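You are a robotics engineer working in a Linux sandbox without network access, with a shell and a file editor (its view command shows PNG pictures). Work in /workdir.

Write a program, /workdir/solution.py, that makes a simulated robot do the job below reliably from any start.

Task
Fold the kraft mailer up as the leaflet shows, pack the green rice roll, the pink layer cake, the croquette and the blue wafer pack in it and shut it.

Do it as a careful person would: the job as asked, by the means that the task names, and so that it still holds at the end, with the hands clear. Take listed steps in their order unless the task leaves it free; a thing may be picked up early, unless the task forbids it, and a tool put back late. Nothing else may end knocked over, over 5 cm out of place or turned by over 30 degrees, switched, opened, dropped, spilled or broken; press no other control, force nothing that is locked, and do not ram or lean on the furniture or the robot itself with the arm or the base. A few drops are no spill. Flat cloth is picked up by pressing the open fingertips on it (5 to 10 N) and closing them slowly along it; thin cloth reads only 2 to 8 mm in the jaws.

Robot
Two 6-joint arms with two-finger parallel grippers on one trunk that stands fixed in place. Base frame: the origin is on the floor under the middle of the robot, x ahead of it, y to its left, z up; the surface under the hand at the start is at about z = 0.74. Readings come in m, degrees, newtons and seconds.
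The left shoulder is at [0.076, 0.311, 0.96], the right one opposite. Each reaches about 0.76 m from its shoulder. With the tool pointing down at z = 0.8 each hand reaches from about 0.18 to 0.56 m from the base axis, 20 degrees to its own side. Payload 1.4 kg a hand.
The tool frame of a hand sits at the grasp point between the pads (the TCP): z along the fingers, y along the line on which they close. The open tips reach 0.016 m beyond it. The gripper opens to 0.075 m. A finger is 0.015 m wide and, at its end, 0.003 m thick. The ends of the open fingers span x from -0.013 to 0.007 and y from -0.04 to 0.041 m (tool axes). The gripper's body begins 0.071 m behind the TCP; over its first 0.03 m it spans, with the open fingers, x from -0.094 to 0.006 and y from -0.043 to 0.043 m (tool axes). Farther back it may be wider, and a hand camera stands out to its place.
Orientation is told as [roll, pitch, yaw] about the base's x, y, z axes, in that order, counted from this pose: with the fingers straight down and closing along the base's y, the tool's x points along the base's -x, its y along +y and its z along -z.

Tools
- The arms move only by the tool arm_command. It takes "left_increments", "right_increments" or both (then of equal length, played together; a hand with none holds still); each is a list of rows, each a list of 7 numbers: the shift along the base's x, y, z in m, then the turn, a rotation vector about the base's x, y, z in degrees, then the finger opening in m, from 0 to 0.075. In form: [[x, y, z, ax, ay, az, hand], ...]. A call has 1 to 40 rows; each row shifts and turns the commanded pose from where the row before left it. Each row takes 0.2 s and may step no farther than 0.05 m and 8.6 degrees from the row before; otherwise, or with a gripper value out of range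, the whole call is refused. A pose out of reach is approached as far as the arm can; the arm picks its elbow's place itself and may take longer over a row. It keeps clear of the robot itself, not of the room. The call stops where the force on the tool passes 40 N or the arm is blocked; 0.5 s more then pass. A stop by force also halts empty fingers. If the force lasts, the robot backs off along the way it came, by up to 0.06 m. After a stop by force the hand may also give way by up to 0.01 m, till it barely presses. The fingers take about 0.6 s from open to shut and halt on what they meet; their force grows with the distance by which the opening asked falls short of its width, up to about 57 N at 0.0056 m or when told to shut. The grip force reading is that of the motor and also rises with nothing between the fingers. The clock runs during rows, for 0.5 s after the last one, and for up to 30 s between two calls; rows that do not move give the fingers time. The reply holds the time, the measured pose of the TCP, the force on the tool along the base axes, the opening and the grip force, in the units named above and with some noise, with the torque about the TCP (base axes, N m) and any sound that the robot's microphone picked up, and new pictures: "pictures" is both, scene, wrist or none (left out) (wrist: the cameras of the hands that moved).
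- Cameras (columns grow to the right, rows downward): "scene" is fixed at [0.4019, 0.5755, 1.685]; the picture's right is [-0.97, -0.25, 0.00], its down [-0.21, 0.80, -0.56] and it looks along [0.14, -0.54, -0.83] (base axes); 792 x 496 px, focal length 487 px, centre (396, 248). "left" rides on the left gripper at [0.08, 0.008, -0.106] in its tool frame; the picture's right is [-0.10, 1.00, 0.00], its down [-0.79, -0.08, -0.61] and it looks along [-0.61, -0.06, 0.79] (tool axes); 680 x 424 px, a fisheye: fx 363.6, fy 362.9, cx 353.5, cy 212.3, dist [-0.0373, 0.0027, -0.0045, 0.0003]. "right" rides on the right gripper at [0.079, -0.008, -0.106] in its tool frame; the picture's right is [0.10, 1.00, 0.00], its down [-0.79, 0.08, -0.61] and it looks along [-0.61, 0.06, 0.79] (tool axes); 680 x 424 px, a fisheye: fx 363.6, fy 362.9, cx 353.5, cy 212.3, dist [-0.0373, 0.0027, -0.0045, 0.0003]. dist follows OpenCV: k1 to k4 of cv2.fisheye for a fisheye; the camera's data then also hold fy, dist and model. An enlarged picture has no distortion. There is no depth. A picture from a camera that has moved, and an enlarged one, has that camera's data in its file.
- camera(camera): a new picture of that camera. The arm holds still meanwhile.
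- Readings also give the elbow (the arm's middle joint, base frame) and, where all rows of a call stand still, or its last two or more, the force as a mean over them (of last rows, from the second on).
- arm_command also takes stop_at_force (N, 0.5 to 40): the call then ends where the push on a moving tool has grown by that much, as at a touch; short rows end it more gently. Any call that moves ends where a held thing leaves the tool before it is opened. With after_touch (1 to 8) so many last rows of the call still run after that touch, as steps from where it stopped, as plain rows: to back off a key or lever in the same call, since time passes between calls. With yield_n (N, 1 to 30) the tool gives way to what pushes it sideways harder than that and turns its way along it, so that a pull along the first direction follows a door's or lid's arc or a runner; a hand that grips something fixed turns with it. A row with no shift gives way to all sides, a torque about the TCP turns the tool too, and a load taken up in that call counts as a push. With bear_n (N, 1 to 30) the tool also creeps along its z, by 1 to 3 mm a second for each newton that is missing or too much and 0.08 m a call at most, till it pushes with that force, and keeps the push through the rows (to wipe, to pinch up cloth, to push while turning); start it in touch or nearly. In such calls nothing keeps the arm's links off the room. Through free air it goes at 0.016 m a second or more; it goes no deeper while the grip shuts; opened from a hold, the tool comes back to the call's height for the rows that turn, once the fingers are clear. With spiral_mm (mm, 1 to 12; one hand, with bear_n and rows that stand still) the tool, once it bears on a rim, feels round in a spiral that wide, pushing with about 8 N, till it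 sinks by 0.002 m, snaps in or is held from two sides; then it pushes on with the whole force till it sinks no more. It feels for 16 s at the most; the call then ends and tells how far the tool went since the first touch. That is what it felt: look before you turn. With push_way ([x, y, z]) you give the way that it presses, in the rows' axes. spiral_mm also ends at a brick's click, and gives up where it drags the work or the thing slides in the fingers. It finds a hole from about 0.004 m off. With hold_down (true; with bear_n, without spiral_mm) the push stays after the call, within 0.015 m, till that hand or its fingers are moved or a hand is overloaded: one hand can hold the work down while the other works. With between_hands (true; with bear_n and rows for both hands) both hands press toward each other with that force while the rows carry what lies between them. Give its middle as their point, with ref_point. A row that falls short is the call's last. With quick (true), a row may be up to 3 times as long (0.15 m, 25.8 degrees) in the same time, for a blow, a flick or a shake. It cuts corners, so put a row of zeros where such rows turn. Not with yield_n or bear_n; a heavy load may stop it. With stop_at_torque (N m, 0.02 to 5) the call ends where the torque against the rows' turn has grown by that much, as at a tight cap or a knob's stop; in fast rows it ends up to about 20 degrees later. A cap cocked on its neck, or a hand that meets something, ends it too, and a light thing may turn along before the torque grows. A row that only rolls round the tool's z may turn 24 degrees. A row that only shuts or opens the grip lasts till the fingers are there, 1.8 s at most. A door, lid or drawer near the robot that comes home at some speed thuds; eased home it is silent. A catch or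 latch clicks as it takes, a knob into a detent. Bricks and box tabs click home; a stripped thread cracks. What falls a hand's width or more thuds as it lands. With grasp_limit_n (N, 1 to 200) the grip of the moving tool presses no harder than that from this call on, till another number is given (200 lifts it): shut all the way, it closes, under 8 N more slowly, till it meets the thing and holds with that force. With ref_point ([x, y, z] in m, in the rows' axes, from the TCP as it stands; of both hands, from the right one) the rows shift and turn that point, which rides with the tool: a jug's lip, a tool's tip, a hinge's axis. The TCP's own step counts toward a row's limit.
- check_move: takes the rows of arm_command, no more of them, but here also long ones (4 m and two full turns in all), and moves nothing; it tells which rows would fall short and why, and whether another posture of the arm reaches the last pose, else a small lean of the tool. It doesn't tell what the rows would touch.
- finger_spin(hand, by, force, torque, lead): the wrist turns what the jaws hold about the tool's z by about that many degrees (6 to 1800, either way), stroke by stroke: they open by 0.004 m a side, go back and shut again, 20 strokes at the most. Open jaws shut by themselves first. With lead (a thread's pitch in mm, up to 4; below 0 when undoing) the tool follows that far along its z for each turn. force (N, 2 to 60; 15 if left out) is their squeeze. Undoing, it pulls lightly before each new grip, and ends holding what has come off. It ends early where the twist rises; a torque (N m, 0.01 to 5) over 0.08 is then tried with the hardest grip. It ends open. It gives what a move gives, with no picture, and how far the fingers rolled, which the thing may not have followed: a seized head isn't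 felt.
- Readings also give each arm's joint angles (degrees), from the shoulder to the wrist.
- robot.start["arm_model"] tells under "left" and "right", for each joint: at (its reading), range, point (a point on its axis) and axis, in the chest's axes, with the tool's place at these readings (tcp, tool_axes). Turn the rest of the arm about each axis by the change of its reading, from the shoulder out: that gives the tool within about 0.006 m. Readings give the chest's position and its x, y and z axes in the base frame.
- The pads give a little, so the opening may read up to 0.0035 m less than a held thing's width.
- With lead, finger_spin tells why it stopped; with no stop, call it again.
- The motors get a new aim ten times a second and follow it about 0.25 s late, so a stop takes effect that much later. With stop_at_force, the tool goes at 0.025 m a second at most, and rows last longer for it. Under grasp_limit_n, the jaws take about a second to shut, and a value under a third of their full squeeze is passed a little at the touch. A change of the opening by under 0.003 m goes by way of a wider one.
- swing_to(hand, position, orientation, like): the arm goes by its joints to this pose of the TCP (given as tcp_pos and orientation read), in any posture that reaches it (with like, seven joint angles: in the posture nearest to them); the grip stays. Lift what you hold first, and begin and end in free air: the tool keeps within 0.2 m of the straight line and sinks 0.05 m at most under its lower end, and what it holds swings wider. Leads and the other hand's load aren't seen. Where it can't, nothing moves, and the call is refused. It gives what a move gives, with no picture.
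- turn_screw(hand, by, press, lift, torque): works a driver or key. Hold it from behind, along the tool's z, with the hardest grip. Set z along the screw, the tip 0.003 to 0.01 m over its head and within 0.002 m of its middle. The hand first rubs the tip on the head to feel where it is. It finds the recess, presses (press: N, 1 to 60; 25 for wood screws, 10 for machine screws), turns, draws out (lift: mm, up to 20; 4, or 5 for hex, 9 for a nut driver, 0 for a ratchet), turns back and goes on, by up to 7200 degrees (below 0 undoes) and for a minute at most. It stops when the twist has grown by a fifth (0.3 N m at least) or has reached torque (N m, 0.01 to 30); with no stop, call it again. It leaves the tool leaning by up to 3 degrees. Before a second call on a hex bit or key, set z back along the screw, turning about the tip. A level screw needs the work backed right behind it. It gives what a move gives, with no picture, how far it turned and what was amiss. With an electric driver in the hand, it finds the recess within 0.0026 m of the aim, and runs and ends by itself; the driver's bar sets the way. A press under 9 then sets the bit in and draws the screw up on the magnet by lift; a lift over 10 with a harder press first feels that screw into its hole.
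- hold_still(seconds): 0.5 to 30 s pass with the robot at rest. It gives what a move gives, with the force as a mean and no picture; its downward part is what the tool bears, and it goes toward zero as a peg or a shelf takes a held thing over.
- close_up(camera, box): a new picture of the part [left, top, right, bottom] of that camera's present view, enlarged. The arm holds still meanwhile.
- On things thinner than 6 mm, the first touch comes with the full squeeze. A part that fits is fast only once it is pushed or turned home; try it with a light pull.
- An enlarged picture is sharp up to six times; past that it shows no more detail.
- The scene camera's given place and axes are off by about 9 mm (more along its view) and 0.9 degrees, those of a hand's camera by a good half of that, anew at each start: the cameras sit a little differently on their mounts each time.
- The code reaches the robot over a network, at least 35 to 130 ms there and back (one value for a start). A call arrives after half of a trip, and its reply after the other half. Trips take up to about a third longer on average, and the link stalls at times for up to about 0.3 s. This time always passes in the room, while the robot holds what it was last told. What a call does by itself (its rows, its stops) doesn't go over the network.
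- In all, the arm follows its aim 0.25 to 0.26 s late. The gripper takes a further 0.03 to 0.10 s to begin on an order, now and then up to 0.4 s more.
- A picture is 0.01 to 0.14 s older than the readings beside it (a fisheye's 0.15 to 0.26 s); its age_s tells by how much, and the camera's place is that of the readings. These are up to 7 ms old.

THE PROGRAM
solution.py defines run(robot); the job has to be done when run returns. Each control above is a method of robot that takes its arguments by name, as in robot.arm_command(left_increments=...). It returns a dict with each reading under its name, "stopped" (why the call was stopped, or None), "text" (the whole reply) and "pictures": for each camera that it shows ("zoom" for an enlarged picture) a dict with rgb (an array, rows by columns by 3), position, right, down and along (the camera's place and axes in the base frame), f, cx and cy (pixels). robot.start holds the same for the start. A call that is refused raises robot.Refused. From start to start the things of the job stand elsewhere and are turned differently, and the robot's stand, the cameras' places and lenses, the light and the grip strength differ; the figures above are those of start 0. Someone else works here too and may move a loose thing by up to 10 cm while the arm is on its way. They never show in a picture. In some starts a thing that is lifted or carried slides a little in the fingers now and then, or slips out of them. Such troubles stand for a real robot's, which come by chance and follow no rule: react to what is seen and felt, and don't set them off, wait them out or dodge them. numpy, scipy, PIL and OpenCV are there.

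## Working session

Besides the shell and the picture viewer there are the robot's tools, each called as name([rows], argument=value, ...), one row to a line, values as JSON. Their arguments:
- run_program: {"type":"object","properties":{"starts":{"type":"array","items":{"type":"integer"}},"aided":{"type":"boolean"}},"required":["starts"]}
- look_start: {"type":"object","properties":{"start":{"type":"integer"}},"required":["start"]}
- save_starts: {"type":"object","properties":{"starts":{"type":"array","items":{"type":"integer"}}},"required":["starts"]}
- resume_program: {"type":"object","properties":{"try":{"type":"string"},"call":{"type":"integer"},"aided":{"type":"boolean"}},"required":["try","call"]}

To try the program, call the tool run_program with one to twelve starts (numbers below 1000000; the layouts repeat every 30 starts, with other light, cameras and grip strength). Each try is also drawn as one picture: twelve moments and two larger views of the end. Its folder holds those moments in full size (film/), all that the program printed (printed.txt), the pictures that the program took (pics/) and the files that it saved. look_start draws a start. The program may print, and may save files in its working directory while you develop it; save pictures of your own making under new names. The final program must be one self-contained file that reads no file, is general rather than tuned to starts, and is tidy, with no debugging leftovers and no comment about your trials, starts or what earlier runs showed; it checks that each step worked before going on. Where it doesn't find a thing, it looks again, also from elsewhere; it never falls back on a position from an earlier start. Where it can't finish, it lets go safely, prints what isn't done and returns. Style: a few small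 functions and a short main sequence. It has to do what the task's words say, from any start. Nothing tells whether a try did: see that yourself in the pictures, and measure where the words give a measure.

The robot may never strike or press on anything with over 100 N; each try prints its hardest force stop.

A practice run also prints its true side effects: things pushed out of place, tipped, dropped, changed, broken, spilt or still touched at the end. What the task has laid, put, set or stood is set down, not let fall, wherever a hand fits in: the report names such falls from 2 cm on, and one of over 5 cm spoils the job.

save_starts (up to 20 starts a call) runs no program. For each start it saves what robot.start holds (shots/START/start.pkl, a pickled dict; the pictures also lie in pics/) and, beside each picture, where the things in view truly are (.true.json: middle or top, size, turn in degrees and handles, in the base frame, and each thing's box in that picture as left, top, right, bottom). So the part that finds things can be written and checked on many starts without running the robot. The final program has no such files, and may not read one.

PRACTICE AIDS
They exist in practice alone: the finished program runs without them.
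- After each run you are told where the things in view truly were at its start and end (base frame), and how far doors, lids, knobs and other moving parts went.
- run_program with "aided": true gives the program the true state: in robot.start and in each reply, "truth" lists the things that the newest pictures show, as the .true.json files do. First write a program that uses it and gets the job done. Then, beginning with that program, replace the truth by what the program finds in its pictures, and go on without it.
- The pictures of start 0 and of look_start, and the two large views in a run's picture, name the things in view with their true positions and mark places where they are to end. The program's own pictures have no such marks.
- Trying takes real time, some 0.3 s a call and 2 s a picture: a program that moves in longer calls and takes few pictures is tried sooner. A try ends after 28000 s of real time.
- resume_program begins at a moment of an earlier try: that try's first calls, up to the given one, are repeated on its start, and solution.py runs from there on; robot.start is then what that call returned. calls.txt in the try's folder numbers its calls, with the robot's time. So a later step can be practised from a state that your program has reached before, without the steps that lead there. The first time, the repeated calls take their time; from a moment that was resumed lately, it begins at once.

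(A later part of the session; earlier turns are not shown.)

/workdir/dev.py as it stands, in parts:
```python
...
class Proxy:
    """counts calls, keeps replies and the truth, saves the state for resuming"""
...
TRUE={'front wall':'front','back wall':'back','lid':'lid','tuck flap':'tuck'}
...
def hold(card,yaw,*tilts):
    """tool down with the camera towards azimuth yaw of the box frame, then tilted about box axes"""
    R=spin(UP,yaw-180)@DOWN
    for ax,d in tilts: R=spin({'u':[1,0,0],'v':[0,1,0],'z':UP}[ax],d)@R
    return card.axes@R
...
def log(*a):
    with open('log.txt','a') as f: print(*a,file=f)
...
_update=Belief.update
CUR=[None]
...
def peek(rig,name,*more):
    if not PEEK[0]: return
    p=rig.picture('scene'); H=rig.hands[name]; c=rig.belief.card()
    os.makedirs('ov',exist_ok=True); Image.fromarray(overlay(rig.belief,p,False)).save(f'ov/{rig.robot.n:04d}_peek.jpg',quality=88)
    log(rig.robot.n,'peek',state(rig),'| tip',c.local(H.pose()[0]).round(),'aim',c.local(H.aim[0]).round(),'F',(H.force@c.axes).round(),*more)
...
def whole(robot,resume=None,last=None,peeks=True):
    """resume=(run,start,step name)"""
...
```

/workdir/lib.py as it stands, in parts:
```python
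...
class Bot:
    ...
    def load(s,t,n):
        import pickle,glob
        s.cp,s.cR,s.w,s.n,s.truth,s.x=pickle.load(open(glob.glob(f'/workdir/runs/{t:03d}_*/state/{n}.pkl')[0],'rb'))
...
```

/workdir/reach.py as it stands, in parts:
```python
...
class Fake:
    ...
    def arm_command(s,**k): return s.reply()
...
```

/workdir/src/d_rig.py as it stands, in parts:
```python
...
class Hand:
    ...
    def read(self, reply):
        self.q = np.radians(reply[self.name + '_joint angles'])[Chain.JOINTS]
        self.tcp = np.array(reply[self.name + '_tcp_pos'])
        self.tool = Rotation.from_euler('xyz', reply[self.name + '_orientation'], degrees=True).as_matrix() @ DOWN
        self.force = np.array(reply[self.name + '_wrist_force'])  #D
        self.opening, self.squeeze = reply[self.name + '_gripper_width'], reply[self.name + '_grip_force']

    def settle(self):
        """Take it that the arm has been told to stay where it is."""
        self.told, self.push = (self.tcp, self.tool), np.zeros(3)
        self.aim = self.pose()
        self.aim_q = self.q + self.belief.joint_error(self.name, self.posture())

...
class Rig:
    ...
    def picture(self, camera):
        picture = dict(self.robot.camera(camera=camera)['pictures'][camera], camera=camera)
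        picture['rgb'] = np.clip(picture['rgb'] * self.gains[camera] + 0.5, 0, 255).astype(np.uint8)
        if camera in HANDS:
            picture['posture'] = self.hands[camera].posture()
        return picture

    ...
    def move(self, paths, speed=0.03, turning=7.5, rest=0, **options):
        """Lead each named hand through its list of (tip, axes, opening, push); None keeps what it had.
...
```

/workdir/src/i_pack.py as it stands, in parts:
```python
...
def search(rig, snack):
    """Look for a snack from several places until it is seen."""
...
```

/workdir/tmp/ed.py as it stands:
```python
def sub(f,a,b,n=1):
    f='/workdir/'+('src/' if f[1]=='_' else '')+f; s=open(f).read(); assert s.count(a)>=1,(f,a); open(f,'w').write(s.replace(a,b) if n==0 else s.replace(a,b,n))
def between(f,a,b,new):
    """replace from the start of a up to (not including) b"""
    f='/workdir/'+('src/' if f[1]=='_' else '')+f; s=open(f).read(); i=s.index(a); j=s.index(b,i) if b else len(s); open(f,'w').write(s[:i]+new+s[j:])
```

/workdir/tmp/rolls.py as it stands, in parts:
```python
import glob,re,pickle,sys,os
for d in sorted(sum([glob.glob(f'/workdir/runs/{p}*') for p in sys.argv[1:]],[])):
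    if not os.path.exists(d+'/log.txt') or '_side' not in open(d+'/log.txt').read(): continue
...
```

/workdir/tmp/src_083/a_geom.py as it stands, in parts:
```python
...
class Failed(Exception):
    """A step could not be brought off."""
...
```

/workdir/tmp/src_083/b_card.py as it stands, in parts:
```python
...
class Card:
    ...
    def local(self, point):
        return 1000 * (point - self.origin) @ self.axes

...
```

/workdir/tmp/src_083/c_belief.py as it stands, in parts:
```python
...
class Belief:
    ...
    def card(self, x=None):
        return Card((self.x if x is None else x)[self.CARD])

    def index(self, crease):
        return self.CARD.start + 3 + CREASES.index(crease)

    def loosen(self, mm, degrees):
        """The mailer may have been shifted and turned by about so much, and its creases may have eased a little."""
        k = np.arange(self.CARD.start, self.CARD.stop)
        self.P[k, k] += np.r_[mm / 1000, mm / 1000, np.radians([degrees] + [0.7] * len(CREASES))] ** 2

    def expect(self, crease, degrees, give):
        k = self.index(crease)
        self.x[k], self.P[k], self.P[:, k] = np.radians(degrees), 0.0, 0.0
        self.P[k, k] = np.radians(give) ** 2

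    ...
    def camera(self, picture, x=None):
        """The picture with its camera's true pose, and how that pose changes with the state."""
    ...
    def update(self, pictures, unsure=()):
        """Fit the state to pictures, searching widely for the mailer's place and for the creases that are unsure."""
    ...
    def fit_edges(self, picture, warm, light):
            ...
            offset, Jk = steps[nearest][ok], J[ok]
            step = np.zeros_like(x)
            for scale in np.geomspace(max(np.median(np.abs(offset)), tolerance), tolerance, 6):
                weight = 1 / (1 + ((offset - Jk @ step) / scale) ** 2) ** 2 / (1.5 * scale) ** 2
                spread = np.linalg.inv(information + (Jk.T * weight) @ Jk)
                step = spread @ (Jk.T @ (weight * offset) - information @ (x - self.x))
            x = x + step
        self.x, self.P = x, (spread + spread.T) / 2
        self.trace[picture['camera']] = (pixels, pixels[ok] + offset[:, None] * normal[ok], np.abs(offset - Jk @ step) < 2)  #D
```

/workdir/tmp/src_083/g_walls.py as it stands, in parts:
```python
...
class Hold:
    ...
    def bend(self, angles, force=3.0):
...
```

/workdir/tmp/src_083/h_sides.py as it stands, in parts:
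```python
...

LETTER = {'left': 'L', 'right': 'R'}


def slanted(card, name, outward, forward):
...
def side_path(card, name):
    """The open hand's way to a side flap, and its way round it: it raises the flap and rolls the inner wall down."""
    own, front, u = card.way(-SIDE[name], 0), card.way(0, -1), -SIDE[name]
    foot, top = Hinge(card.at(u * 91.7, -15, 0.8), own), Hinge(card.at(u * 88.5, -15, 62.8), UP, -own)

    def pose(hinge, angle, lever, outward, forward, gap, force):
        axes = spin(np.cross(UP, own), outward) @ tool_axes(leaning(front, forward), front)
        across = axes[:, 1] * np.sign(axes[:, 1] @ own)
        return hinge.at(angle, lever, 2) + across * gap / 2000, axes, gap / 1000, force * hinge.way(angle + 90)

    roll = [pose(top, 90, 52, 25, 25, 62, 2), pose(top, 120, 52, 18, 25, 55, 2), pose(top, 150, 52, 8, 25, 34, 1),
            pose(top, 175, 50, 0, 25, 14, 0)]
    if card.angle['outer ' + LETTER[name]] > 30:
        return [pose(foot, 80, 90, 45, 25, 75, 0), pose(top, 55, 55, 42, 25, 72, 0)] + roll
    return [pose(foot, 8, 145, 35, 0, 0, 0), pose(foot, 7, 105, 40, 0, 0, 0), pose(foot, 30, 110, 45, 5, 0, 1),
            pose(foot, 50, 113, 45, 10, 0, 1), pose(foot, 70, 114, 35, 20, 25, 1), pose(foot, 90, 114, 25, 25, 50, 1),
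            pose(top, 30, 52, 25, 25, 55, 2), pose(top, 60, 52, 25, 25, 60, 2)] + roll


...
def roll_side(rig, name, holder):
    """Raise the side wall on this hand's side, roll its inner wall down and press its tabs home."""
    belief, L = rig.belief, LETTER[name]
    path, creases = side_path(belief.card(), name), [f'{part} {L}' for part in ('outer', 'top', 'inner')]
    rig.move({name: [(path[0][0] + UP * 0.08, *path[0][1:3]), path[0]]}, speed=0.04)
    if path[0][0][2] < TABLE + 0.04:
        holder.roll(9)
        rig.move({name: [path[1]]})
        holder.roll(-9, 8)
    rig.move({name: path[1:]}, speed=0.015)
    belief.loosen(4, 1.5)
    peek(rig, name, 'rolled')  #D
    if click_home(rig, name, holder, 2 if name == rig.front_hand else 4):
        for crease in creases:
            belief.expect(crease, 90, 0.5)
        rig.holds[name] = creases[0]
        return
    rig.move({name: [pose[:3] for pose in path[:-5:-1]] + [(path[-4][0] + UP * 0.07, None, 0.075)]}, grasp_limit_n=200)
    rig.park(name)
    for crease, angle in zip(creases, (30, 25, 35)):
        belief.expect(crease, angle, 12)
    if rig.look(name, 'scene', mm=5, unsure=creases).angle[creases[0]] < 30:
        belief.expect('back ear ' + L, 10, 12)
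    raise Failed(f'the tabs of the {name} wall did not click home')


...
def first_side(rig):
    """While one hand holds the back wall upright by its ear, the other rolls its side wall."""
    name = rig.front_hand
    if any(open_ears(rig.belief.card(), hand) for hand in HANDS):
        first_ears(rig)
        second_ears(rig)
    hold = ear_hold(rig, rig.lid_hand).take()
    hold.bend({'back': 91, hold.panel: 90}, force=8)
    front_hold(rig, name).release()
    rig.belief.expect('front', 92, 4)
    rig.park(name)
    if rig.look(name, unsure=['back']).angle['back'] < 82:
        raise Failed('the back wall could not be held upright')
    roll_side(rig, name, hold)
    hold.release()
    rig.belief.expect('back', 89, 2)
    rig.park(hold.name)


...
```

resume_program(try="084_start25", call=155, aided=true)

```text
start 25: the program ran to its end; ended at 323 s after 40 calls; force stops 0; side effects: order box right back ear is still touched; order box left side is still touched; order box left inner is still touched; picture: runs/085_start25/film.png
truly, at the start (base frame, m): kraft mailer middle [0.343, -0.188, 0.741], turned 104.0 degrees; green rice roll middle [0.517, 0.177, 0.754], turned 75.0 degrees; kraft mailer inside top [0.34, -0.189, 0.742], turned 104.0 degrees; pink layer cake middle [0.442, 0.203, 0.754], turned 66.0 degrees; croquette middle [0.345, -0.514, 0.754], turned -125.0 degrees; blue wafer pack middle [0.413, -0.557, 0.753], turned -116.0 degrees; kraft mailer left back ear middle [0.286, -0.32, 0.741], turned to 0.0 degrees (shut 90.0, open 0.0); kraft mailer left inner wall middle [0.389, -0.371, 0.741], turned to 0.0 degrees (shut 90.0, open 0.0); kraft mailer left wall top middle [0.381, -0.339, 0.741], turned to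 -0.0 degrees (shut 90.0, open 0.0); kraft mailer left outer wall middle [0.373, -0.307, 0.741], turned to -0.0 degrees (shut 90.0, open 0.0); kraft mailer left lid wing middle [0.196, -0.334, 0.741], turned to 0.0 degrees (shut 90.0, open 0.0); snack tray middle [0.379, -0.535, 0.745], turned -122.0 degrees; kraft mailer back wall middle [0.257, -0.209, 0.741], turned to -0.0 degrees (shut 90.0, open 0.0); kraft mailer left front ear middle [0.456, -0.278, 0.741], turned to -0.0 degrees (shut 90.0, open 0.0); kraft mailer lid middle [0.172, -0.23, 0.741], turned to -0.0 degrees (shut 90.0, open 0.0); snack tray middle [0.48, 0.19, 0.745], turned 71.0 degrees
truly, at the end (base frame, m): kraft mailer middle [0.392, -0.188, 0.741], turned -108.0 degrees; green rice roll middle [0.517, 0.177, 0.754], turned 75.0 degrees; kraft mailer inside top [0.395, -0.189, 0.742], turned -108.0 degrees; pink layer cake middle [0.442, 0.203, 0.754], turned 66.0 degrees; croquette middle [0.345, -0.514, 0.754], turned -125.0 degrees; blue wafer pack middle [0.413, -0.557, 0.753], turned -116.0 degrees; kraft mailer left inner wall middle [0.417, -0.11, 0.774], turned to 82.5 degrees (shut 90.0, open 0.0); kraft mailer left outer wall middle [0.42, -0.1, 0.772], turned to 89.3 degrees (shut 90.0, open 0.0); kraft mailer left front ear middle [0.388, -0.093, 0.77], turned to 89.5 degrees (shut 90.0, open 0.0); kraft mailer right back ear middle [0.395, -0.282, 0.77], turned to 91.3 degrees (shut 90.0, open 0.0); kraft mailer left wall top middle [0.419, -0.102, 0.803], turned to 86.8 degrees (shut 90.0, open 0.0); kraft mailer right front ear middle [0.334, -0.261, 0.77], turned to 95.1 degrees (shut 90.0, open 0.0); kraft mailer right outer wall middle [0.354, -0.305, 0.741], turned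 to 0.7 degrees (shut 90.0, open 0.0); kraft mailer right wall top middle [0.344, -0.336, 0.742], turned to 0.1 degrees (shut 90.0, open 0.0); kraft mailer right lid wing middle [0.413, -0.307, 0.861], turned to 0.6 degrees (shut 90.0, open 0.0); kraft mailer front wall middle [0.337, -0.17, 0.772], turned to 90.5 degrees (shut 90.0, open 0.0)
truly, parts that move: kraft mailer left back ear turns from 90 (shut) to 0 (open) degrees: 0 at the start, -22.4 to 165.5 on the way, 96.8 at the end; kraft mailer left inner wall turns from 90 (shut) to 0 (open) degrees: 0 at the start, 0 to 82.5 on the way, 82.5 at the end; kraft mailer left wall top turns from 90 (shut) to 0 (open) degrees: -0 at the start, -0 to 99.9 on the way, 86.8 at the end; kraft mailer left outer wall turns from 90 (shut) to 0 (open) degrees: -0 at the start, -0 to 90.5 on the way, 89.3 at the end; kraft mailer left lid wing turns from 90 (shut) to 0 (open) degrees: 0 at the start, 0 to 1 on the way, 0.2 at the end; kraft mailer back wall turns from 90 (shut) to 0 (open) degrees: -0 at the start, -1 to 147.3 on the way, 90.6 at the end; kraft mailer left front ear turns from 90 (shut) to 0 (open) degrees: -0 at the start, -79.4 to 172 on the way, 89.5 at the end; kraft mailer lid turns from 90 (shut) to 0 (open) degrees: -0 at the start, -12.1 to 5.4 on the way, -0.2 at the end
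ERROR first_side ole
    e=attempt(rig,step)
  File "/workdir/src/k_main.py", line 33, in attempt
    return step(rig)
  File "/workdir/src/h_sides.py", line 153, in first_side
    roll_side(rig, name, hold)
    ~~~~~~~~~^^^^^^^^^^^^^^^^^
  File "solution.py", line 17, in roll_side
    raise SystemError
SystemError
```

```bash
cd /workdir; grep -v '^  File\|^    ' runs/085*/log.txt | cut -c1-280
```

```text
== first_side 155
157 r98 0.99 E(400,-174,253) T-E(-5,-7,-2) feL 97/88 beR 101/88
take right back ear R [ 0.6 -2.5  0.2]
163 l144 0.99 E(398,-172,252) T-E(-3,-11,-1) back 91/91 beR 89/90
171 5 {'innerL': 6.8, 'topL': 7.3, 'outerL': 82.2, 'back': 90.6, 'frontearL': 96.8} [0.388, -0.188, 0.741] -106.0 0 [-111.  -20.  106.] [-116.  -15.  104.] [-3. -5. -1.] 0.0499
175 6 {'innerL': 13.2, 'topL': 15.4, 'outerL': 90.5, 'frontearL': 96.8} [0.387, -0.188, 0.741] -105.0 0 [-84. -17.  98.] [-89. -15.  97.] [-1. -0.  2.] 0.0549
179 7 {'innerL': 12.9, 'topL': 44.4, 'outerL': 90.5, 'frontearL': 96.8} [0.386, -0.189, 0.741] -105.0 0 [-67. -16.  79.] [-72. -15.  78.] [-1. -1.  2.] 0.0598
183 8 {'topL': 89.2, 'innerL': 11.0, 'outerL': 88.2, 'frontearL': 96.8} [0.386, -0.189, 0.741] -105.0 0 [-64. -16.  47.] [-65. -15.  52.] [1. 0. 3.] 0.062
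187 9 {'outerL': 87.4, 'topL': 82.5, 'innerL': 46.6, 'frontearL': 95.9, 'back': 90.6} [0.386, -0.189, 0.741] -105.0 0 [-69. -12.  31.] [-69. -15.  30.] [1. 3. 1.] 0.0547
191 10 {'outerL': 89.3, 'innerL': 56.9, 'frontearL': 90.7, 'topL': 99.9, 'back': 90.6} [0.389, -0.189, 0.741] -106.0 0 [-74. -12.  18.] [-78. -15.  16.] [-1. -3.  2.] 0.0345
195 11 {'innerL': 82.5, 'outerL': 89.3, 'frontearL': 89.5, 'topL': 86.8, 'front': 90.5} [0.392, -0.188, 0.741] -108.0 0 [-78. -10.  18.] [-89. -15.  13.] [-2. -3.  0.] 0.0151
Traceback (most recent call last):
SystemError
```

```bash
cd /workdir; cat > solution.py <<'E'
import sys,pickle; sys.path.insert(0,'/workdir')
from dev import *
def run(robot):
    kw=pickle.load(open('/workdir/runs/084_start25/rec/0168.pkl','rb'))['kw']; rows=kw['left_increments']
    def show(tag):
        T={}
        for c in ('left','right'): T.update({t['name'].replace('kraft mailer ',''):t for t in robot.camera(camera=c)['truth']})
        print(tag,{TRUE[n].replace(' ',''):t['now'] for n,t in T.items() if 'now' in t and (n.startswith('left') or n in('front wall','back wall','lid'))})
    a=0
    for b in (14,15,16,17,19,21,23):
        robot.arm_command(left_increments=rows[a:b],pictures='none'); a=b; show(b)
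E
python - <<'E'
import pickle,numpy as np
np.set_printoptions(precision=1,suppress=True,linewidth=200)
r=np.array(pickle.load(open('/workdir/runs/084_start25/rec/0168.pkl','rb'))['kw']['left_increments']); print(np.c_[np.arange(1,len(r)+1),np.cumsum(r[:,:3],0)*1000,r[:,6]*1000])
E
```

```text
[[   1.     0.     0.     0.     0. ]
 [   2.     3.1   -2.6   25.4    0. ]
 [   3.     2.3   -3.6   41.2    0. ]
 [   4.     0.9   -5.3   57.     0. ]
 [   5.    -5.8  -16.1   67.2    0. ]
 [   6.    -9.6  -23.1   78.4    0. ]
 [   7.   -13.4  -30.1   89.6    0. ]
 [   8.   -19.7  -42.4   99.    12.5]
 [   9.   -26.3  -54.9  108.1   25. ]
 [  10.   -32.4  -69.1  111.1   37.5]
 [  11.   -37.   -84.8  118.4   50. ]
 [  12.   -43.3  -98.9  104.3   52.5]
 [  13.   -49.5 -113.    99.7   55. ]
 [  14.   -52.  -119.3   87.8   57.5]
 [  15.   -54.5 -125.4   75.7   60. ]
 [  16.   -57.9 -122.9   56.1   61. ]
 [  17.   -58.8 -122.9   40.4   62. ]
 [  18.   -54.5 -122.2   33.7   58.5]
 [  19.   -52.5 -119.5   22.9   55. ]
 [  20.   -50.6 -118.7   19.4   44.5]
 [  21.   -48.6 -117.8   15.5   34. ]
 [  22.   -47.9 -116.2   15.6   24. ]
 [  23.   -47.1 -114.6   15.4   14. ]]
```

resume_program(try="084_start25", call=167, aided=true)

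```text
start 25: the program ran to its end; ended at 321 s after 21 calls; force stops 0; side effects: order box right back ear is still touched; order box left side is still touched; order box left inner is still touched; picture: runs/086_start25/film.png
truly, at the start (base frame, m): kraft mailer middle [0.343, -0.188, 0.741], turned 104.0 degrees; green rice roll middle [0.517, 0.177, 0.754], turned 75.0 degrees; kraft mailer inside top [0.34, -0.189, 0.742], turned 104.0 degrees; pink layer cake middle [0.442, 0.203, 0.754], turned 66.0 degrees; croquette middle [0.345, -0.514, 0.754], turned -125.0 degrees; blue wafer pack middle [0.413, -0.557, 0.753], turned -116.0 degrees; kraft mailer left back ear middle [0.286, -0.32, 0.741], turned to 0.0 degrees (shut 90.0, open 0.0); kraft mailer left inner wall middle [0.389, -0.371, 0.741], turned to 0.0 degrees (shut 90.0, open 0.0); kraft mailer left wall top middle [0.381, -0.339, 0.741], turned to -0.0 degrees (shut 90.0, open 0.0); kraft mailer left outer wall middle [0.373, -0.307, 0.741], turned to -0.0 degrees (shut 90.0, open 0.0); kraft mailer left lid wing middle [0.196, -0.334, 0.741], turned to 0.0 degrees (shut 90.0, open 0.0); snack tray middle [0.379, -0.535, 0.745], turned -122.0 degrees; kraft mailer back wall middle [0.257, -0.209, 0.741], turned to -0.0 degrees (shut 90.0, open 0.0); kraft mailer left front ear middle [0.456, -0.278, 0.741], turned to -0.0 degrees (shut 90.0, open 0.0); kraft mailer lid middle [0.172, -0.23, 0.741], turned to -0.0 degrees (shut 90.0, open 0.0); snack tray middle [0.48, 0.19, 0.745], turned 71.0 degrees
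truly, at the end (base frame, m): kraft mailer middle [0.39, -0.186, 0.741], turned -106.0 degrees; green rice roll middle [0.517, 0.177, 0.754], turned 75.0 degrees; kraft mailer inside top [0.394, -0.188, 0.742], turned -106.0 degrees; pink layer cake middle [0.442, 0.203, 0.754], turned 66.0 degrees; croquette middle [0.345, -0.514, 0.754], turned -125.0 degrees; blue wafer pack middle [0.413, -0.557, 0.753], turned -116.0 degrees; kraft mailer left outer wall middle [0.415, -0.098, 0.773], turned to 90.4 degrees (shut 90.0, open 0.0); kraft mailer left inner wall middle [0.412, -0.106, 0.777], turned to 131.9 degrees (shut 90.0, open 0.0); kraft mailer right back ear middle [0.397, -0.28, 0.77], turned to 93.2 degrees (shut 90.0, open 0.0); kraft mailer left wall top middle [0.414, -0.1, 0.805], turned to 38.2 degrees (shut 90.0, open 0.0); kraft mailer right front ear middle [0.336, -0.262, 0.77], turned to 95.2 degrees (shut 90.0, open 0.0); kraft mailer right outer wall middle [0.357, -0.305, 0.741], turned to 0.7 degrees (shut 90.0, open 0.0); kraft mailer right wall top middle [0.348, -0.337, 0.742], turned to 0.0 degrees (shut 90.0, open 0.0); kraft mailer right lid wing middle [0.415, -0.305, 0.861], turned to 0.6 degrees (shut 90.0, open 0.0); kraft mailer front wall middle [0.334, -0.171, 0.772], turned to 90.5 degrees (shut 90.0, open 0.0); kraft mailer back wall middle [0.445, -0.202, 0.772], turned to 91.4 degrees (shut 90.0, open 0.0)
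truly, parts that move: kraft mailer left back ear turns from 90 (shut) to 0 (open) degrees: 0 at the start, 0 to 96.9 on the way, 90.1 at the end; kraft mailer left inner wall turns from 90 (shut) to 0 (open) degrees: 0 at the start, 0 to 136.3 on the way, 131.9 at the end; kraft mailer left wall top turns from 90 (shut) to 0 (open) degrees: -0 at the start, -0 to 38.2 on the way, 38.2 at the end; kraft mailer left outer wall turns from 90 (shut) to 0 (open) degrees: -0 at the start, -0 to 90.5 on the way, 90.4 at the end; kraft mailer left lid wing turns from 90 (shut) to 0 (open) degrees: 0 at the start, -3.2 to 0.6 on the way, -2.9 at the end; kraft mailer back wall turns from 90 (shut) to 0 (open) degrees: -0 at the start, -0 to 91.6 on the way, 91.4 at the end; kraft mailer left front ear turns from 90 (shut) to 0 (open) degrees: -0 at the start, -0 to 96.8 on the way, 90.1 at the end; kraft mailer lid turns from 90 (shut) to 0 (open) degrees: -0 at the start, -0.2 to -0 on the way, -0.2 at the end
14 {'innerL': 25.3, 'topL': 19.7, 'outerL': 90.5, 'frontearL': 96.8, 'wingL': -3.2}
15 {'innerL': 39.5, 'topL': 22.0, 'outerL': 90.5, 'frontearL': 96.8, 'backearL': 96.8, 'wingL': -2.9}
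16 {'topL': 22.2, 'innerL': 56.6, 'outerL': 90.5, 'frontearL': 96.8, 'backearL': 96.8}
17 {'topL': 22.0, 'innerL': 80.6, 'outerL': 90.5, 'frontearL': 96.8, 'backearL': 96.8}
19 {'outerL': 90.5, 'frontearL': 96.8, 'innerL': 117.6, 'topL': 20.6, 'backearL': 96.8}
21 {'outerL': 90.4, 'innerL': 136.3, 'frontearL': 92.4, 'topL': 19.8, 'backearL': 92.9}
23 {'outerL': 90.4, 'innerL': 132.0, 'topL': 38.2, 'backearL': 90.1, 'front': 90.5}
```

```bash
cd /workdir/tmp; python - <<'E'
from ed import *
sub('h_sides.py','''    roll = [pose(top, 90, 52, 25, 25, 62, 2), pose(top, 120, 52, 18, 25, 55, 2),''','''    roll = [pose(top, 90, 46, 25, 25, 60, 2), pose(top, 120, 52, 18, 25, 55, 2),''')
sub('h_sides.py','''pose(foot, 50, 113, 45, 10, 0, 1), pose(foot, 70, 114, 35, 20, 25, 1), pose(foot, 90, 114, 25, 25, 50, 1),
            pose(top, 30, 52, 25, 25, 55, 2), pose(top, 60, 52, 25, 25, 60, 2)] + roll''','''pose(foot, 50, 105, 45, 10, 0, 1), pose(foot, 70, 98, 35, 20, 25, 1), pose(foot, 90, 92, 25, 25, 45, 1.5),
            pose(top, 30, 34, 25, 25, 50, 3), pose(top, 60, 40, 25, 25, 55, 2.5)] + roll''')
E
cd ..; cat > solution.py <<'E'
import sys,pickle; sys.path.insert(0,'/workdir')
import dev
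from dev import *
def both(rig,name,tag):
    T={}
    for c in HANDS:
        rig.picture(c); T.update(rig.robot.seen)
    H=rig.hands[name]; c=rig.belief.card(); m=T.get('kraft mailer',{})
    log(rig.robot.n,tag,{TRUE[n].replace(' ',''):t['now'] for n,t in T.items() if 'now' in t and (n.startswith(name) or n in('front wall','back wall','lid'))},m.get('centre'),m.get('yaw'),m.get('tilt'),c.local(H.pose()[0]).round(),c.local(H.aim[0]).round(),(H.force@c.axes).round(),H.opening)
def run(robot):
    px=Proxy(robot); rig,_,px.truth=pickle.load(open('/workdir/runs/084_start25/ck/first_side.pkl','rb')); rig.robot=px; CUR[0]=rig; name='left'
    b,pics,uns,_=pickle.load(open('/workdir/runs/084_start25/bp/0163.pkl','rb')); dev._update(b,pics,uns); rig.belief=b
    for h in HANDS:
        rig.hands[h].belief=b; rig.hands[h].read(robot.start); rig.hands[h].settle()
    rig.hands[name].told_opening=0.0
    path=side_path(b.card(),name)
    rig.move({name: path[1:6]}, speed=0.015); both(rig,name,5)
    for k in range(6,len(path)):
        rig.move({name:[path[k]]},speed=0.015); both(rig,name,k)
E
sed -i 's/self.trace\[picture/self.__dict__.setdefault("trace",{})[picture/' src/c_belief.py
```

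```text
(no output)
```

resume_program(try="084_start25", call=167, aided=true)

```text
start 25: the program ran to its end; ended at 323 s after 22 calls; force stops 0; side effects: order box right back ear is still touched; order box left inner is still touched; picture: runs/087_start25/film.png
truly, at the start (base frame, m): kraft mailer middle [0.343, -0.188, 0.741], turned 104.0 degrees; green rice roll middle [0.517, 0.177, 0.754], turned 75.0 degrees; kraft mailer inside top [0.34, -0.189, 0.742], turned 104.0 degrees; pink layer cake middle [0.442, 0.203, 0.754], turned 66.0 degrees; croquette middle [0.345, -0.514, 0.754], turned -125.0 degrees; blue wafer pack middle [0.413, -0.557, 0.753], turned -116.0 degrees; kraft mailer left back ear middle [0.286, -0.32, 0.741], turned to 0.0 degrees (shut 90.0, open 0.0); kraft mailer left inner wall middle [0.389, -0.371, 0.741], turned to 0.0 degrees (shut 90.0, open 0.0); kraft mailer left wall top middle [0.381, -0.339, 0.741], turned to -0.0 degrees (shut 90.0, open 0.0); kraft mailer left outer wall middle [0.373, -0.307, 0.741], turned to -0.0 degrees (shut 90.0, open 0.0); kraft mailer left lid wing middle [0.196, -0.334, 0.741], turned to 0.0 degrees (shut 90.0, open 0.0); snack tray middle [0.379, -0.535, 0.745], turned -122.0 degrees; kraft mailer back wall middle [0.257, -0.209, 0.741], turned to -0.0 degrees (shut 90.0, open 0.0); kraft mailer left front ear middle [0.456, -0.278, 0.741], turned to -0.0 degrees (shut 90.0, open 0.0); kraft mailer lid middle [0.172, -0.23, 0.741], turned to -0.0 degrees (shut 90.0, open 0.0); snack tray middle [0.48, 0.19, 0.745], turned 71.0 degrees
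truly, at the end (base frame, m): kraft mailer middle [0.397, -0.186, 0.742], turned -109.0 degrees; green rice roll middle [0.517, 0.177, 0.754], turned 75.0 degrees; kraft mailer inside top [0.401, -0.187, 0.743], turned -109.0 degrees; pink layer cake middle [0.442, 0.203, 0.754], turned 66.0 degrees; croquette middle [0.345, -0.514, 0.754], turned -125.0 degrees; blue wafer pack middle [0.413, -0.557, 0.753], turned -116.0 degrees; kraft mailer left front ear middle [0.396, -0.091, 0.772], turned to 89.7 degrees (shut 90.0, open 0.0); kraft mailer right back ear middle [0.397, -0.281, 0.77], turned to 90.3 degrees (shut 90.0, open 0.0); kraft mailer left outer wall middle [0.427, -0.099, 0.774], turned to 90.1 degrees (shut 90.0, open 0.0); kraft mailer left inner wall middle [0.425, -0.104, 0.777], turned to 119.2 degrees (shut 90.0, open 0.0); kraft mailer left wall top middle [0.426, -0.102, 0.806], turned to 58.5 degrees (shut 90.0, open 0.0); kraft mailer right front ear middle [0.338, -0.258, 0.77], turned to 95.1 degrees (shut 90.0, open 0.0); kraft mailer right outer wall middle [0.356, -0.302, 0.741], turned to 0.7 degrees (shut 90.0, open 0.0); kraft mailer right wall top middle [0.345, -0.333, 0.741], turned to 0.0 degrees (shut 90.0, open 0.0); kraft mailer right lid wing middle [0.412, -0.306, 0.861], turned to 0.6 degrees (shut 90.0, open 0.0); kraft mailer front wall middle [0.342, -0.167, 0.773], turned to 90.4 degrees (shut 90.0, open 0.0)
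truly, parts that move: kraft mailer left back ear turns from 90 (shut) to 0 (open) degrees: 0 at the start, 0 to 96.8 on the way, 89.7 at the end; kraft mailer left inner wall turns from 90 (shut) to 0 (open) degrees: 0 at the start, 0 to 119.2 on the way, 119.2 at the end; kraft mailer left wall top turns from 90 (shut) to 0 (open) degrees: -0 at the start, -0 to 63.9 on the way, 58.5 at the end; kraft mailer left outer wall turns from 90 (shut) to 0 (open) degrees: -0 at the start, -0 to 90.5 on the way, 90.1 at the end; kraft mailer left lid wing turns from 90 (shut) to 0 (open) degrees: 0 at the start, -3.6 to 0 on the way, -2.6 at the end; kraft mailer back wall turns from 90 (shut) to 0 (open) degrees: -0 at the start, -0 to 91.4 on the way, 91.4 at the end; kraft mailer left front ear turns from 90 (shut) to 0 (open) degrees: -0 at the start, -0 to 96.8 on the way, 89.7 at the end; kraft mailer lid turns from 90 (shut) to 0 (open) degrees: -0 at the start, -0 to -0 on the way, -0 at the end
```

```bash
cd /workdir; grep -v '^  File\|^    ' runs/087*/log.txt | cut -c1-280
```

```text
3 5 {'innerL': 5.5, 'topL': 6.1, 'wingL': -1.7, 'outerL': 85.2, 'frontearL': 96.8} [0.387, -0.188, 0.742] -104.0 0 [-106.  -21.   84.] [-114.  -15.   83.] [-2. -5. -0.] 0.0452
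6 6 {'topL': 14.0, 'innerL': 11.6, 'outerL': 90.5, 'frontearL': 96.8, 'wingL': -3.4, 'backearL': 96.8} [0.384, -0.189, 0.741] -102.0 0 [-90. -23.  78.] [-96. -15.  83.] [-2.  1.  2.] 0.0494
9 7 {'topL': 42.0, 'innerL': 19.6, 'outerL': 90.5, 'frontearL': 96.8, 'backearL': 96.8, 'wingL': -3.6} [0.384, -0.189, 0.741] -102.0 0 [-80. -23.  67.] [-80. -15.  73.] [-2.  1.  4.] 0.0575
12 8 {'topL': 56.6, 'outerL': 90.5, 'innerL': 45.3, 'frontearL': 96.8, 'backearL': 96.8, 'wingL': -2.6} [0.384, -0.189, 0.741] -102.0 0 [-70. -19.  49.] [-70. -15.  52.] [-4. -9.  4.] 0.0602
15 9 {'outerL': 90.5, 'innerL': 77.4, 'topL': 58.3, 'frontearL': 96.8, 'backearL': 96.8, 'back': 91.4} [0.384, -0.189, 0.741] -102.0 0 [-67. -16.  27.] [-69. -15.  30.] [-2. -3.  2.] 0.0551
18 10 {'outerL': 89.6, 'innerL': 108.7, 'frontearL': 89.5, 'topL': 63.9, 'backearL': 89.5, 'back': 91.4} [0.389, -0.193, 0.741] -105.0 0 [-78. -11.  15.] [-78. -15.  16.] [-7. -6.  2.] 0.0336
  ! 19 stopped in row 2 (left hand): the held thing left the tool; the commanded pose is now the  
22 11 {'frontearL': 89.7, 'outerL': 90.1, 'innerL': 119.2, 'topL': 58.5, 'backearL': 89.7, 'front': 90.4} [0.397, -0.186, 0.742] -109.0 1 [-85. -15.  13.] [-89. -15.  13.] [-3. -5.  0.] 0.0138
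```

```bash
cd /workdir; cat > tmp/backerr.py <<'E'
import sys,glob,re,pickle; sys.path.insert(0,'/workdir')
import dev
from dev import *
import __main__
for d in sorted(sum([glob.glob(f'/workdir/runs/{p}*') for p in sys.argv[1:]],[])):
    if not os.path.exists(d+'/log.txt'): continue
    L=open(d+'/log.txt').read(); m=re.search(r'== first_side (\d+)',L); e=re.search(r'== second_side (\d+)',L)
    if not m: continue
    out=[]
    for f in sorted(glob.glob(d+'/bp/*.pkl')):
        n=int(f[-8:-4])
        if n<=int(m[1]) or n>(int(e[1])+6 if e else int(m[1])+60): continue
        b,p,u,T=pickle.load(open(f,'rb')); b.trace={}; pre=b.card().angle['back']; dev._update(b,p,u); k=b.index('back')
        out.append('%d %s %.1f>%.1f±%.1f lid %.1f T %s/%s'%(n,p[0]['camera'][0],pre,b.card().angle['back'],np.degrees(b.P[k,k]**.5),b.card().angle['lid'],T.get('back wall',{}).get('now'),T.get('lid',{}).get('now')))
    print(d.split('/')[-1],' | '.join(out[:4]))
E
python tmp/backerr.py 079 08
```

```text
079_start0 155 r 90.0>90.3±1.1 lid -0.1 T 90.1/0.0 | 170 l 90.3>87.6±1.0 lid -0.2 T 90.1/0.0 | 180 r 90.0>87.6±1.3 lid -0.6 T 88.6/0.0 | 198 l 89.0>89.0±2.1 lid -0.6 T 88.9/-0.0
079_start11 145 r 90.0>92.8±0.9 lid -0.5 T 91.4/-0.1 | 160 l 116.0>91.5±0.7 lid -0.4 T 91.4/-0.1 | 173 l 114.8>89.7±0.8 lid -0.4 T 91.4/-0.1 | 186 l 114.4>88.8±0.8 lid -0.8 T 91.4/-0.1
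079_start25 251 l 90.0>89.8±1.2 lid -5.0 T 91.2/-4.4 | 266 l 89.8>90.3±0.6 lid -2.5 T 91.2/-4.4 | 276 l 90.0>88.6±1.2 lid -2.5 T 90.2/-4.4 | 291 l 88.6>90.1±0.5 lid -2.5 T 90.2/-4.4
079_start29 145 l 90.0>91.6±0.8 lid -0.2 T 91.0/0.2 | 158 r 89.0>90.9±1.1 lid 0.4 T 91.1/0.2
080_start0 175 r 90.0>88.9±0.8 lid 0.9 T 90.3/-0.0 | 205 l 88.9>89.1±1.1 lid 1.5 T 90.3/-0.0 | 218 l 89.1>87.2±2.5 lid 1.5 T 77.9/-0.0 | 220 l 87.2>67.5±1.9 lid 1.4 T 77.9/-0.0
080_start11 140 r 90.0>88.3±0.8 lid 2.0 T 86.7/2.5 | 170 l 88.3>84.6±0.7 lid 1.5 T 86.7/2.5 | 182 l 84.6>85.4±0.7 lid 1.3 T 86.7/2.5 | 192 r 90.0>90.7±1.2 lid 1.4 T 89.0/2.3
080_start23 148 l 90.0>90.0±0.9 lid -0.2 T 88.7/-0.2 | 161 r 89.0>88.6±1.0 lid -0.3 T 88.8/-0.2
080_start25 140 l 90.0>90.7±2.9 lid -0.2 T 87.0/-0.1 | 169 l 90.7>89.6±0.9 lid -1.9 T 87.0/-0.1 | 181 l 89.6>88.1±0.7 lid -0.9 T 87.0/-0.5 | 191 l 90.0>89.2±1.4 lid -0.9 T 89.4/-0.4
080_start29 149 l 90.0>90.6±0.6 lid 0.4 T 90.8/0.1 | 164 l 90.6>85.8±0.5 lid 0.7 T 90.8/0.1 | 174 l 90.0>86.9±0.9 lid 1.1 T 89.5/0.0 | 189 l 86.9>85.6±0.5 lid 0.9 T 89.5/0.0
080_start3 161 r 90.0>88.0±0.8 lid -0.3 T 88.1/-0.0 | 174 l 89.0>88.9±1.1 lid -0.8 T 88.3/-0.0
080_start8 148 l 90.0>90.1±0.9 lid -0.2 T 87.5/0.0 | 162 r 89.0>91.1±0.8 lid 0.4 T 87.3/0.0
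081_start11 140 r 90.0>89.1±0.8 lid 2.1 T 87.0/2.5 | 171 l 89.1>147.7±1.3 lid 2.1 T 87.0/2.5 | 183 l 147.7>148.2±1.3 lid 2.1 T 87.0/2.5
082_start11 140 r 95.0>94.7±3.2 lid 2.2 T 85.7/2.5 | 170 l 94.7>70.8±0.5 lid 1.5 T 85.7/2.9 | 182 l 70.8>69.6±0.6 lid 1.9 T 85.7/2.5
084_start11 154 l 51.5>51.3±0.7 lid -0.2 T 51.3/0.2 | 160 r 91.0>92.4±0.8 lid 0.1 T 91.6/0.2 | 176 l 89.0>89.0±2.1 lid 0.1 T 91.2/0.2
084_start25 157 r 60.4>60.2±0.6 lid -0.8 T 46.8/-0.1 | 163 l 91.0>91.5±1.0 lid -0.7 T 91.5/-0.2 | 191 l 91.5>90.8±1.4 lid -1.6 T 81.3/-0.2 | 200 l 90.8>83.7±1.1 lid -1.7 T 81.3/-0.2
085_start25 157 r 60.4>60.5±0.6 lid -1.0 T 46.8/-0.1 | 163 l 91.0>91.0±1.5 lid -1.0 T 90.6/-0.2
```

```bash
cd /workdir/tmp; python - <<'E'
from ed import *
sub('h_sides.py','''    rig.move({name: path[1:]}, speed=0.015)
    belief.loosen(4, 1.5)
''','''    for back, part in ((88.5, path[1:-3]), (90, path[-3:])):
        holder.bend({'back': back}, force=5)
        peek(rig, name, 'back', back)  #D
        rig.move({name: part}, speed=0.015)
''')
sub('h_sides.py','''    hold.bend({'back': 91, hold.panel: 90}, force=8)
''','''    hold.bend({'back': 93, hold.panel: 90}, force=8)
''')
sub('h_sides.py','''        raise Failed('the back wall could not be held upright')
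''','''        raise Failed('the back wall could not be held upright')
    rig.belief.expect('back', BACK_STOP, 0.5)
    rig.hands[hold.name].aim = rig.hands[hold.name].pose()
''')
sub('h_sides.py',"LETTER = {'left': 'L', 'right': 'R'}\n","LETTER = {'left': 'L', 'right': 'R'}\nBACK_STOP = 91.5  # the angle at which the back wall's folded ears meet the base\n")
# dev: peek with all cameras when asked
sub('dev.py','''    p=rig.picture('scene'); H=rig.hands[name]; c=rig.belief.card()
''','''    T={}
    if more and more[0] in('back','rolled'):
        for h in HANDS: rig.picture(h); T.update(rig.robot.seen)
    p=rig.picture('scene'); H=rig.hands[name]; c=rig.belief.card(); rig.robot.seen={**T,**rig.robot.seen}
    if T: more=(*more[:-1],'B',T.get('back wall',{}).get('now'),'Fr',T.get('front wall',{}).get('now'),more[-1])
''')
E
cd ..; cat > solution.py <<'E'
import sys; sys.path.insert(0,'/workdir')
from dev import *
def run(robot): whole(robot,(84,int(os.getcwd().split('start')[-1]),'first_side'),'second_side')
E
```

```text
(no output)
```

resume_program(try="084_start25", call=155, aided=true)

```text
start 25: the program ran to its end; ended at 366 s after 61 calls; force stops 0; side effects: order box left side is still touched; order box left inner is still touched; picture: runs/088_start25/film.png
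truly, at the start (base frame, m): kraft mailer middle [0.343, -0.188, 0.741], turned 104.0 degrees; green rice roll middle [0.517, 0.177, 0.754], turned 75.0 degrees; kraft mailer inside top [0.34, -0.189, 0.742], turned 104.0 degrees; pink layer cake middle [0.442, 0.203, 0.754], turned 66.0 degrees; croquette middle [0.345, -0.514, 0.754], turned -125.0 degrees; blue wafer pack middle [0.413, -0.557, 0.753], turned -116.0 degrees; kraft mailer left back ear middle [0.286, -0.32, 0.741], turned to 0.0 degrees (shut 90.0, open 0.0); kraft mailer left inner wall middle [0.389, -0.371, 0.741], turned to 0.0 degrees (shut 90.0, open 0.0); kraft mailer left wall top middle [0.381, -0.339, 0.741], turned to -0.0 degrees (shut 90.0, open 0.0); kraft mailer left outer wall middle [0.373, -0.307, 0.741], turned to -0.0 degrees (shut 90.0, open 0.0); kraft mailer left lid wing middle [0.196, -0.334, 0.741], turned to 0.0 degrees (shut 90.0, open 0.0); snack tray middle [0.379, -0.535, 0.745], turned -122.0 degrees; kraft mailer back wall middle [0.257, -0.209, 0.741], turned to -0.0 degrees (shut 90.0, open 0.0); kraft mailer left front ear middle [0.456, -0.278, 0.741], turned to -0.0 degrees (shut 90.0, open 0.0); kraft mailer lid middle [0.172, -0.23, 0.741], turned to -0.0 degrees (shut 90.0, open 0.0); snack tray middle [0.48, 0.19, 0.745], turned 71.0 degrees
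truly, at the end (base frame, m): kraft mailer middle [0.399, -0.188, 0.741], turned -109.0 degrees; green rice roll middle [0.517, 0.177, 0.754], turned 75.0 degrees; kraft mailer inside top [0.403, -0.189, 0.742], turned -109.0 degrees; pink layer cake middle [0.442, 0.203, 0.754], turned 66.0 degrees; croquette middle [0.345, -0.514, 0.754], turned -125.0 degrees; blue wafer pack middle [0.413, -0.557, 0.753], turned -116.0 degrees; kraft mailer left inner wall middle [0.427, -0.105, 0.773], turned to 92.2 degrees (shut 90.0, open 0.0); kraft mailer left outer wall middle [0.429, -0.101, 0.772], turned to 89.6 degrees (shut 90.0, open 0.0); kraft mailer left front ear middle [0.396, -0.092, 0.771], turned to 89.5 degrees (shut 90.0, open 0.0); kraft mailer left wall top middle [0.428, -0.103, 0.803], turned to 88.3 degrees (shut 90.0, open 0.0); kraft mailer front wall middle [0.343, -0.169, 0.772], turned to 88.1 degrees (shut 90.0, open 0.0); kraft mailer back wall middle [0.457, -0.208, 0.772], turned to 84.2 degrees (shut 90.0, open 0.0); kraft mailer left lid wing middle [0.497, -0.111, 0.862], turned to 30.5 degrees (shut 90.0, open 0.0); kraft mailer lid middle [0.474, -0.213, 0.858], turned to -9.5 degrees (shut 90.0, open 0.0); kraft mailer right inner wall middle [0.371, -0.27, 0.773], turned to 92.3 degrees (shut 90.0, open 0.0); kraft mailer right wall top middle [0.37, -0.273, 0.804], turned to 87.1 degrees (shut 90.0, open 0.0)
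truly, parts that move: kraft mailer left back ear turns from 90 (shut) to 0 (open) degrees: 0 at the start, 0 to 96.9 on the way, 89.5 at the end; kraft mailer left inner wall turns from 90 (shut) to 0 (open) degrees: 0 at the start, 0 to 107.4 on the way, 92.2 at the end; kraft mailer left wall top turns from 90 (shut) to 0 (open) degrees: -0 at the start, -0 to 96.9 on the way, 88.3 at the end; kraft mailer left outer wall turns from 90 (shut) to 0 (open) degrees: -0 at the start, -0 to 90.3 on the way, 89.6 at the end; kraft mailer left lid wing turns from 90 (shut) to 0 (open) degrees: 0 at the start, -1.8 to 30.5 on the way, 30.5 at the end; kraft mailer back wall turns from 90 (shut) to 0 (open) degrees: -0 at the start, -0 to 91.9 on the way, 84.2 at the end; kraft mailer left front ear turns from 90 (shut) to 0 (open) degrees: -0 at the start, -0 to 96.8 on the way, 89.5 at the end; kraft mailer lid turns from 90 (shut) to 0 (open) degrees: -0 at the start, -9.5 to -0 on the way, -9.5 at the end
DONE
```

```bash
cd /workdir; grep -v '^  File\|^    ' runs/088*/log.txt | cut -c1-240; grep '^==' runs/084_start11/log.txt | tr '\n' ' '
```

```text
== first_side 155
157 r85 0.99 E(400,-174,253) T-E(-5,-7,-2) feL 97/88 beR 101/88
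take right back ear R [ 0.  -3.4  0.2]
163 l132 0.99 E(401,-173,253) T-E(-7,-10,-2) tilt1 back 92/93 beR 89/90
171 peek E(401,-173,253) T-E(-8,-14,-2) back 89/88 oL 9/0 tL 7/-1 iL 6/1 | tip [-196.  -15.   10.] aim [-196.  -15.   12.] F [-0.  2.  0.] back B 88.8 Fr 90.5 88.5
176 peek E(401,-173,253) T-E(-20,-19,4) feL 97/88 oL 90/0 tL 79/-1 iL 11/1 beR 95/90 | tip [-70. -13.  54.] aim [-70. -15.  52.] F [-2. -2.  3.] back B None Fr None 90
180 peek E(401,-173,253) T-E(1,-16,-8) tilt1 feL 90/88 oL 89/0 tL 97/-1 iL 69/1 beR 85/90 | tip [-78.  10.  32.] aim [-89. -15.  13.] F [-4. -2.  2.] B 91.0 Fr 90.4 rolled
182 peek E(401,-173,253) T-E(1,-16,-7) tilt1 oL 89/0 tL 93/-1 iL 74/1 | tip [-78.  10.  32.] aim [-89. -15.  13.] F [-4. -3.  2.] 0.0143 0
184 peek E(401,-173,253) T-E(1,-16,-7) tilt1 oL 89/0 tL 92/-1 iL 74/1 | tip [-78.  10.  32.] aim [-89. -15.  13.] F [-0.  1.  3.] 0.0142 0
  ! 188  heard: click, click
189 peek E(401,-173,253) T-E(-1,-21,-2) tilt2 back 84/90 oL 90/0 tL 88/-1 iL 92/1 wL 30/0 beR 89/90 | tip [-78.  -0.  18.] aim [-89. -15.  10.] F [-3. -7. 22.] 0.0065 2
== second_side 191
192 r105 0.92 E(400,-178,253) T-E(-5,-11,-2) tilt2 lid -10/-1 wL 30/0
200 peek E(400,-178,253) T-E(-3,-10,-2) tilt1 beL 90/94 wL 30/0 oR 11/1 tR 7/-3 iR 7/1 | tip [201. -15.  10.] aim [196. -15.  12.] F [ 2. -0.  1.] back B 84.0 Fr 88.3 88.5
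205 peek E(400,-178,253) T-E(-3,-9,-3) tilt1 oR 89/1 tR 87/-3 iR 10/1 | tip [ 75. -18.  49.] aim [ 70. -15.  52.] F [ 2. -0.  2.] back B None Fr None 90
209 peek E(400,-178,253) T-E(-2,-9,-2) feR 90/89 oR 89/1 tR 90/-3 iR 78/1 | tip [84. -9. 18.] aim [ 89. -15.  13.] F [ 1. -2.  3.] B None Fr None rolled
  ! 212  heard: click, click
213 peek E(400,-178,253) T-E(-2,-9,-2) oR 90/1 tR 89/-3 iR 92/1 | tip [ 90. -11.  13.] aim [ 89. -15.  10.] F [ 1. -1. 15.] 0.0066 4
== end 216
== lay_out 0 == crease_front 28 == raise_back 43 == turn_round 66 == raise_front 93 == first_ears 112 == second_ears 134 == first_side 152 == second_side 175 == centre_box 193 == pack 199 == return_trays 347 == right_wing 347 == left_wing 359 == tuck_in 365 == shut_lid 400 == end 417 
```

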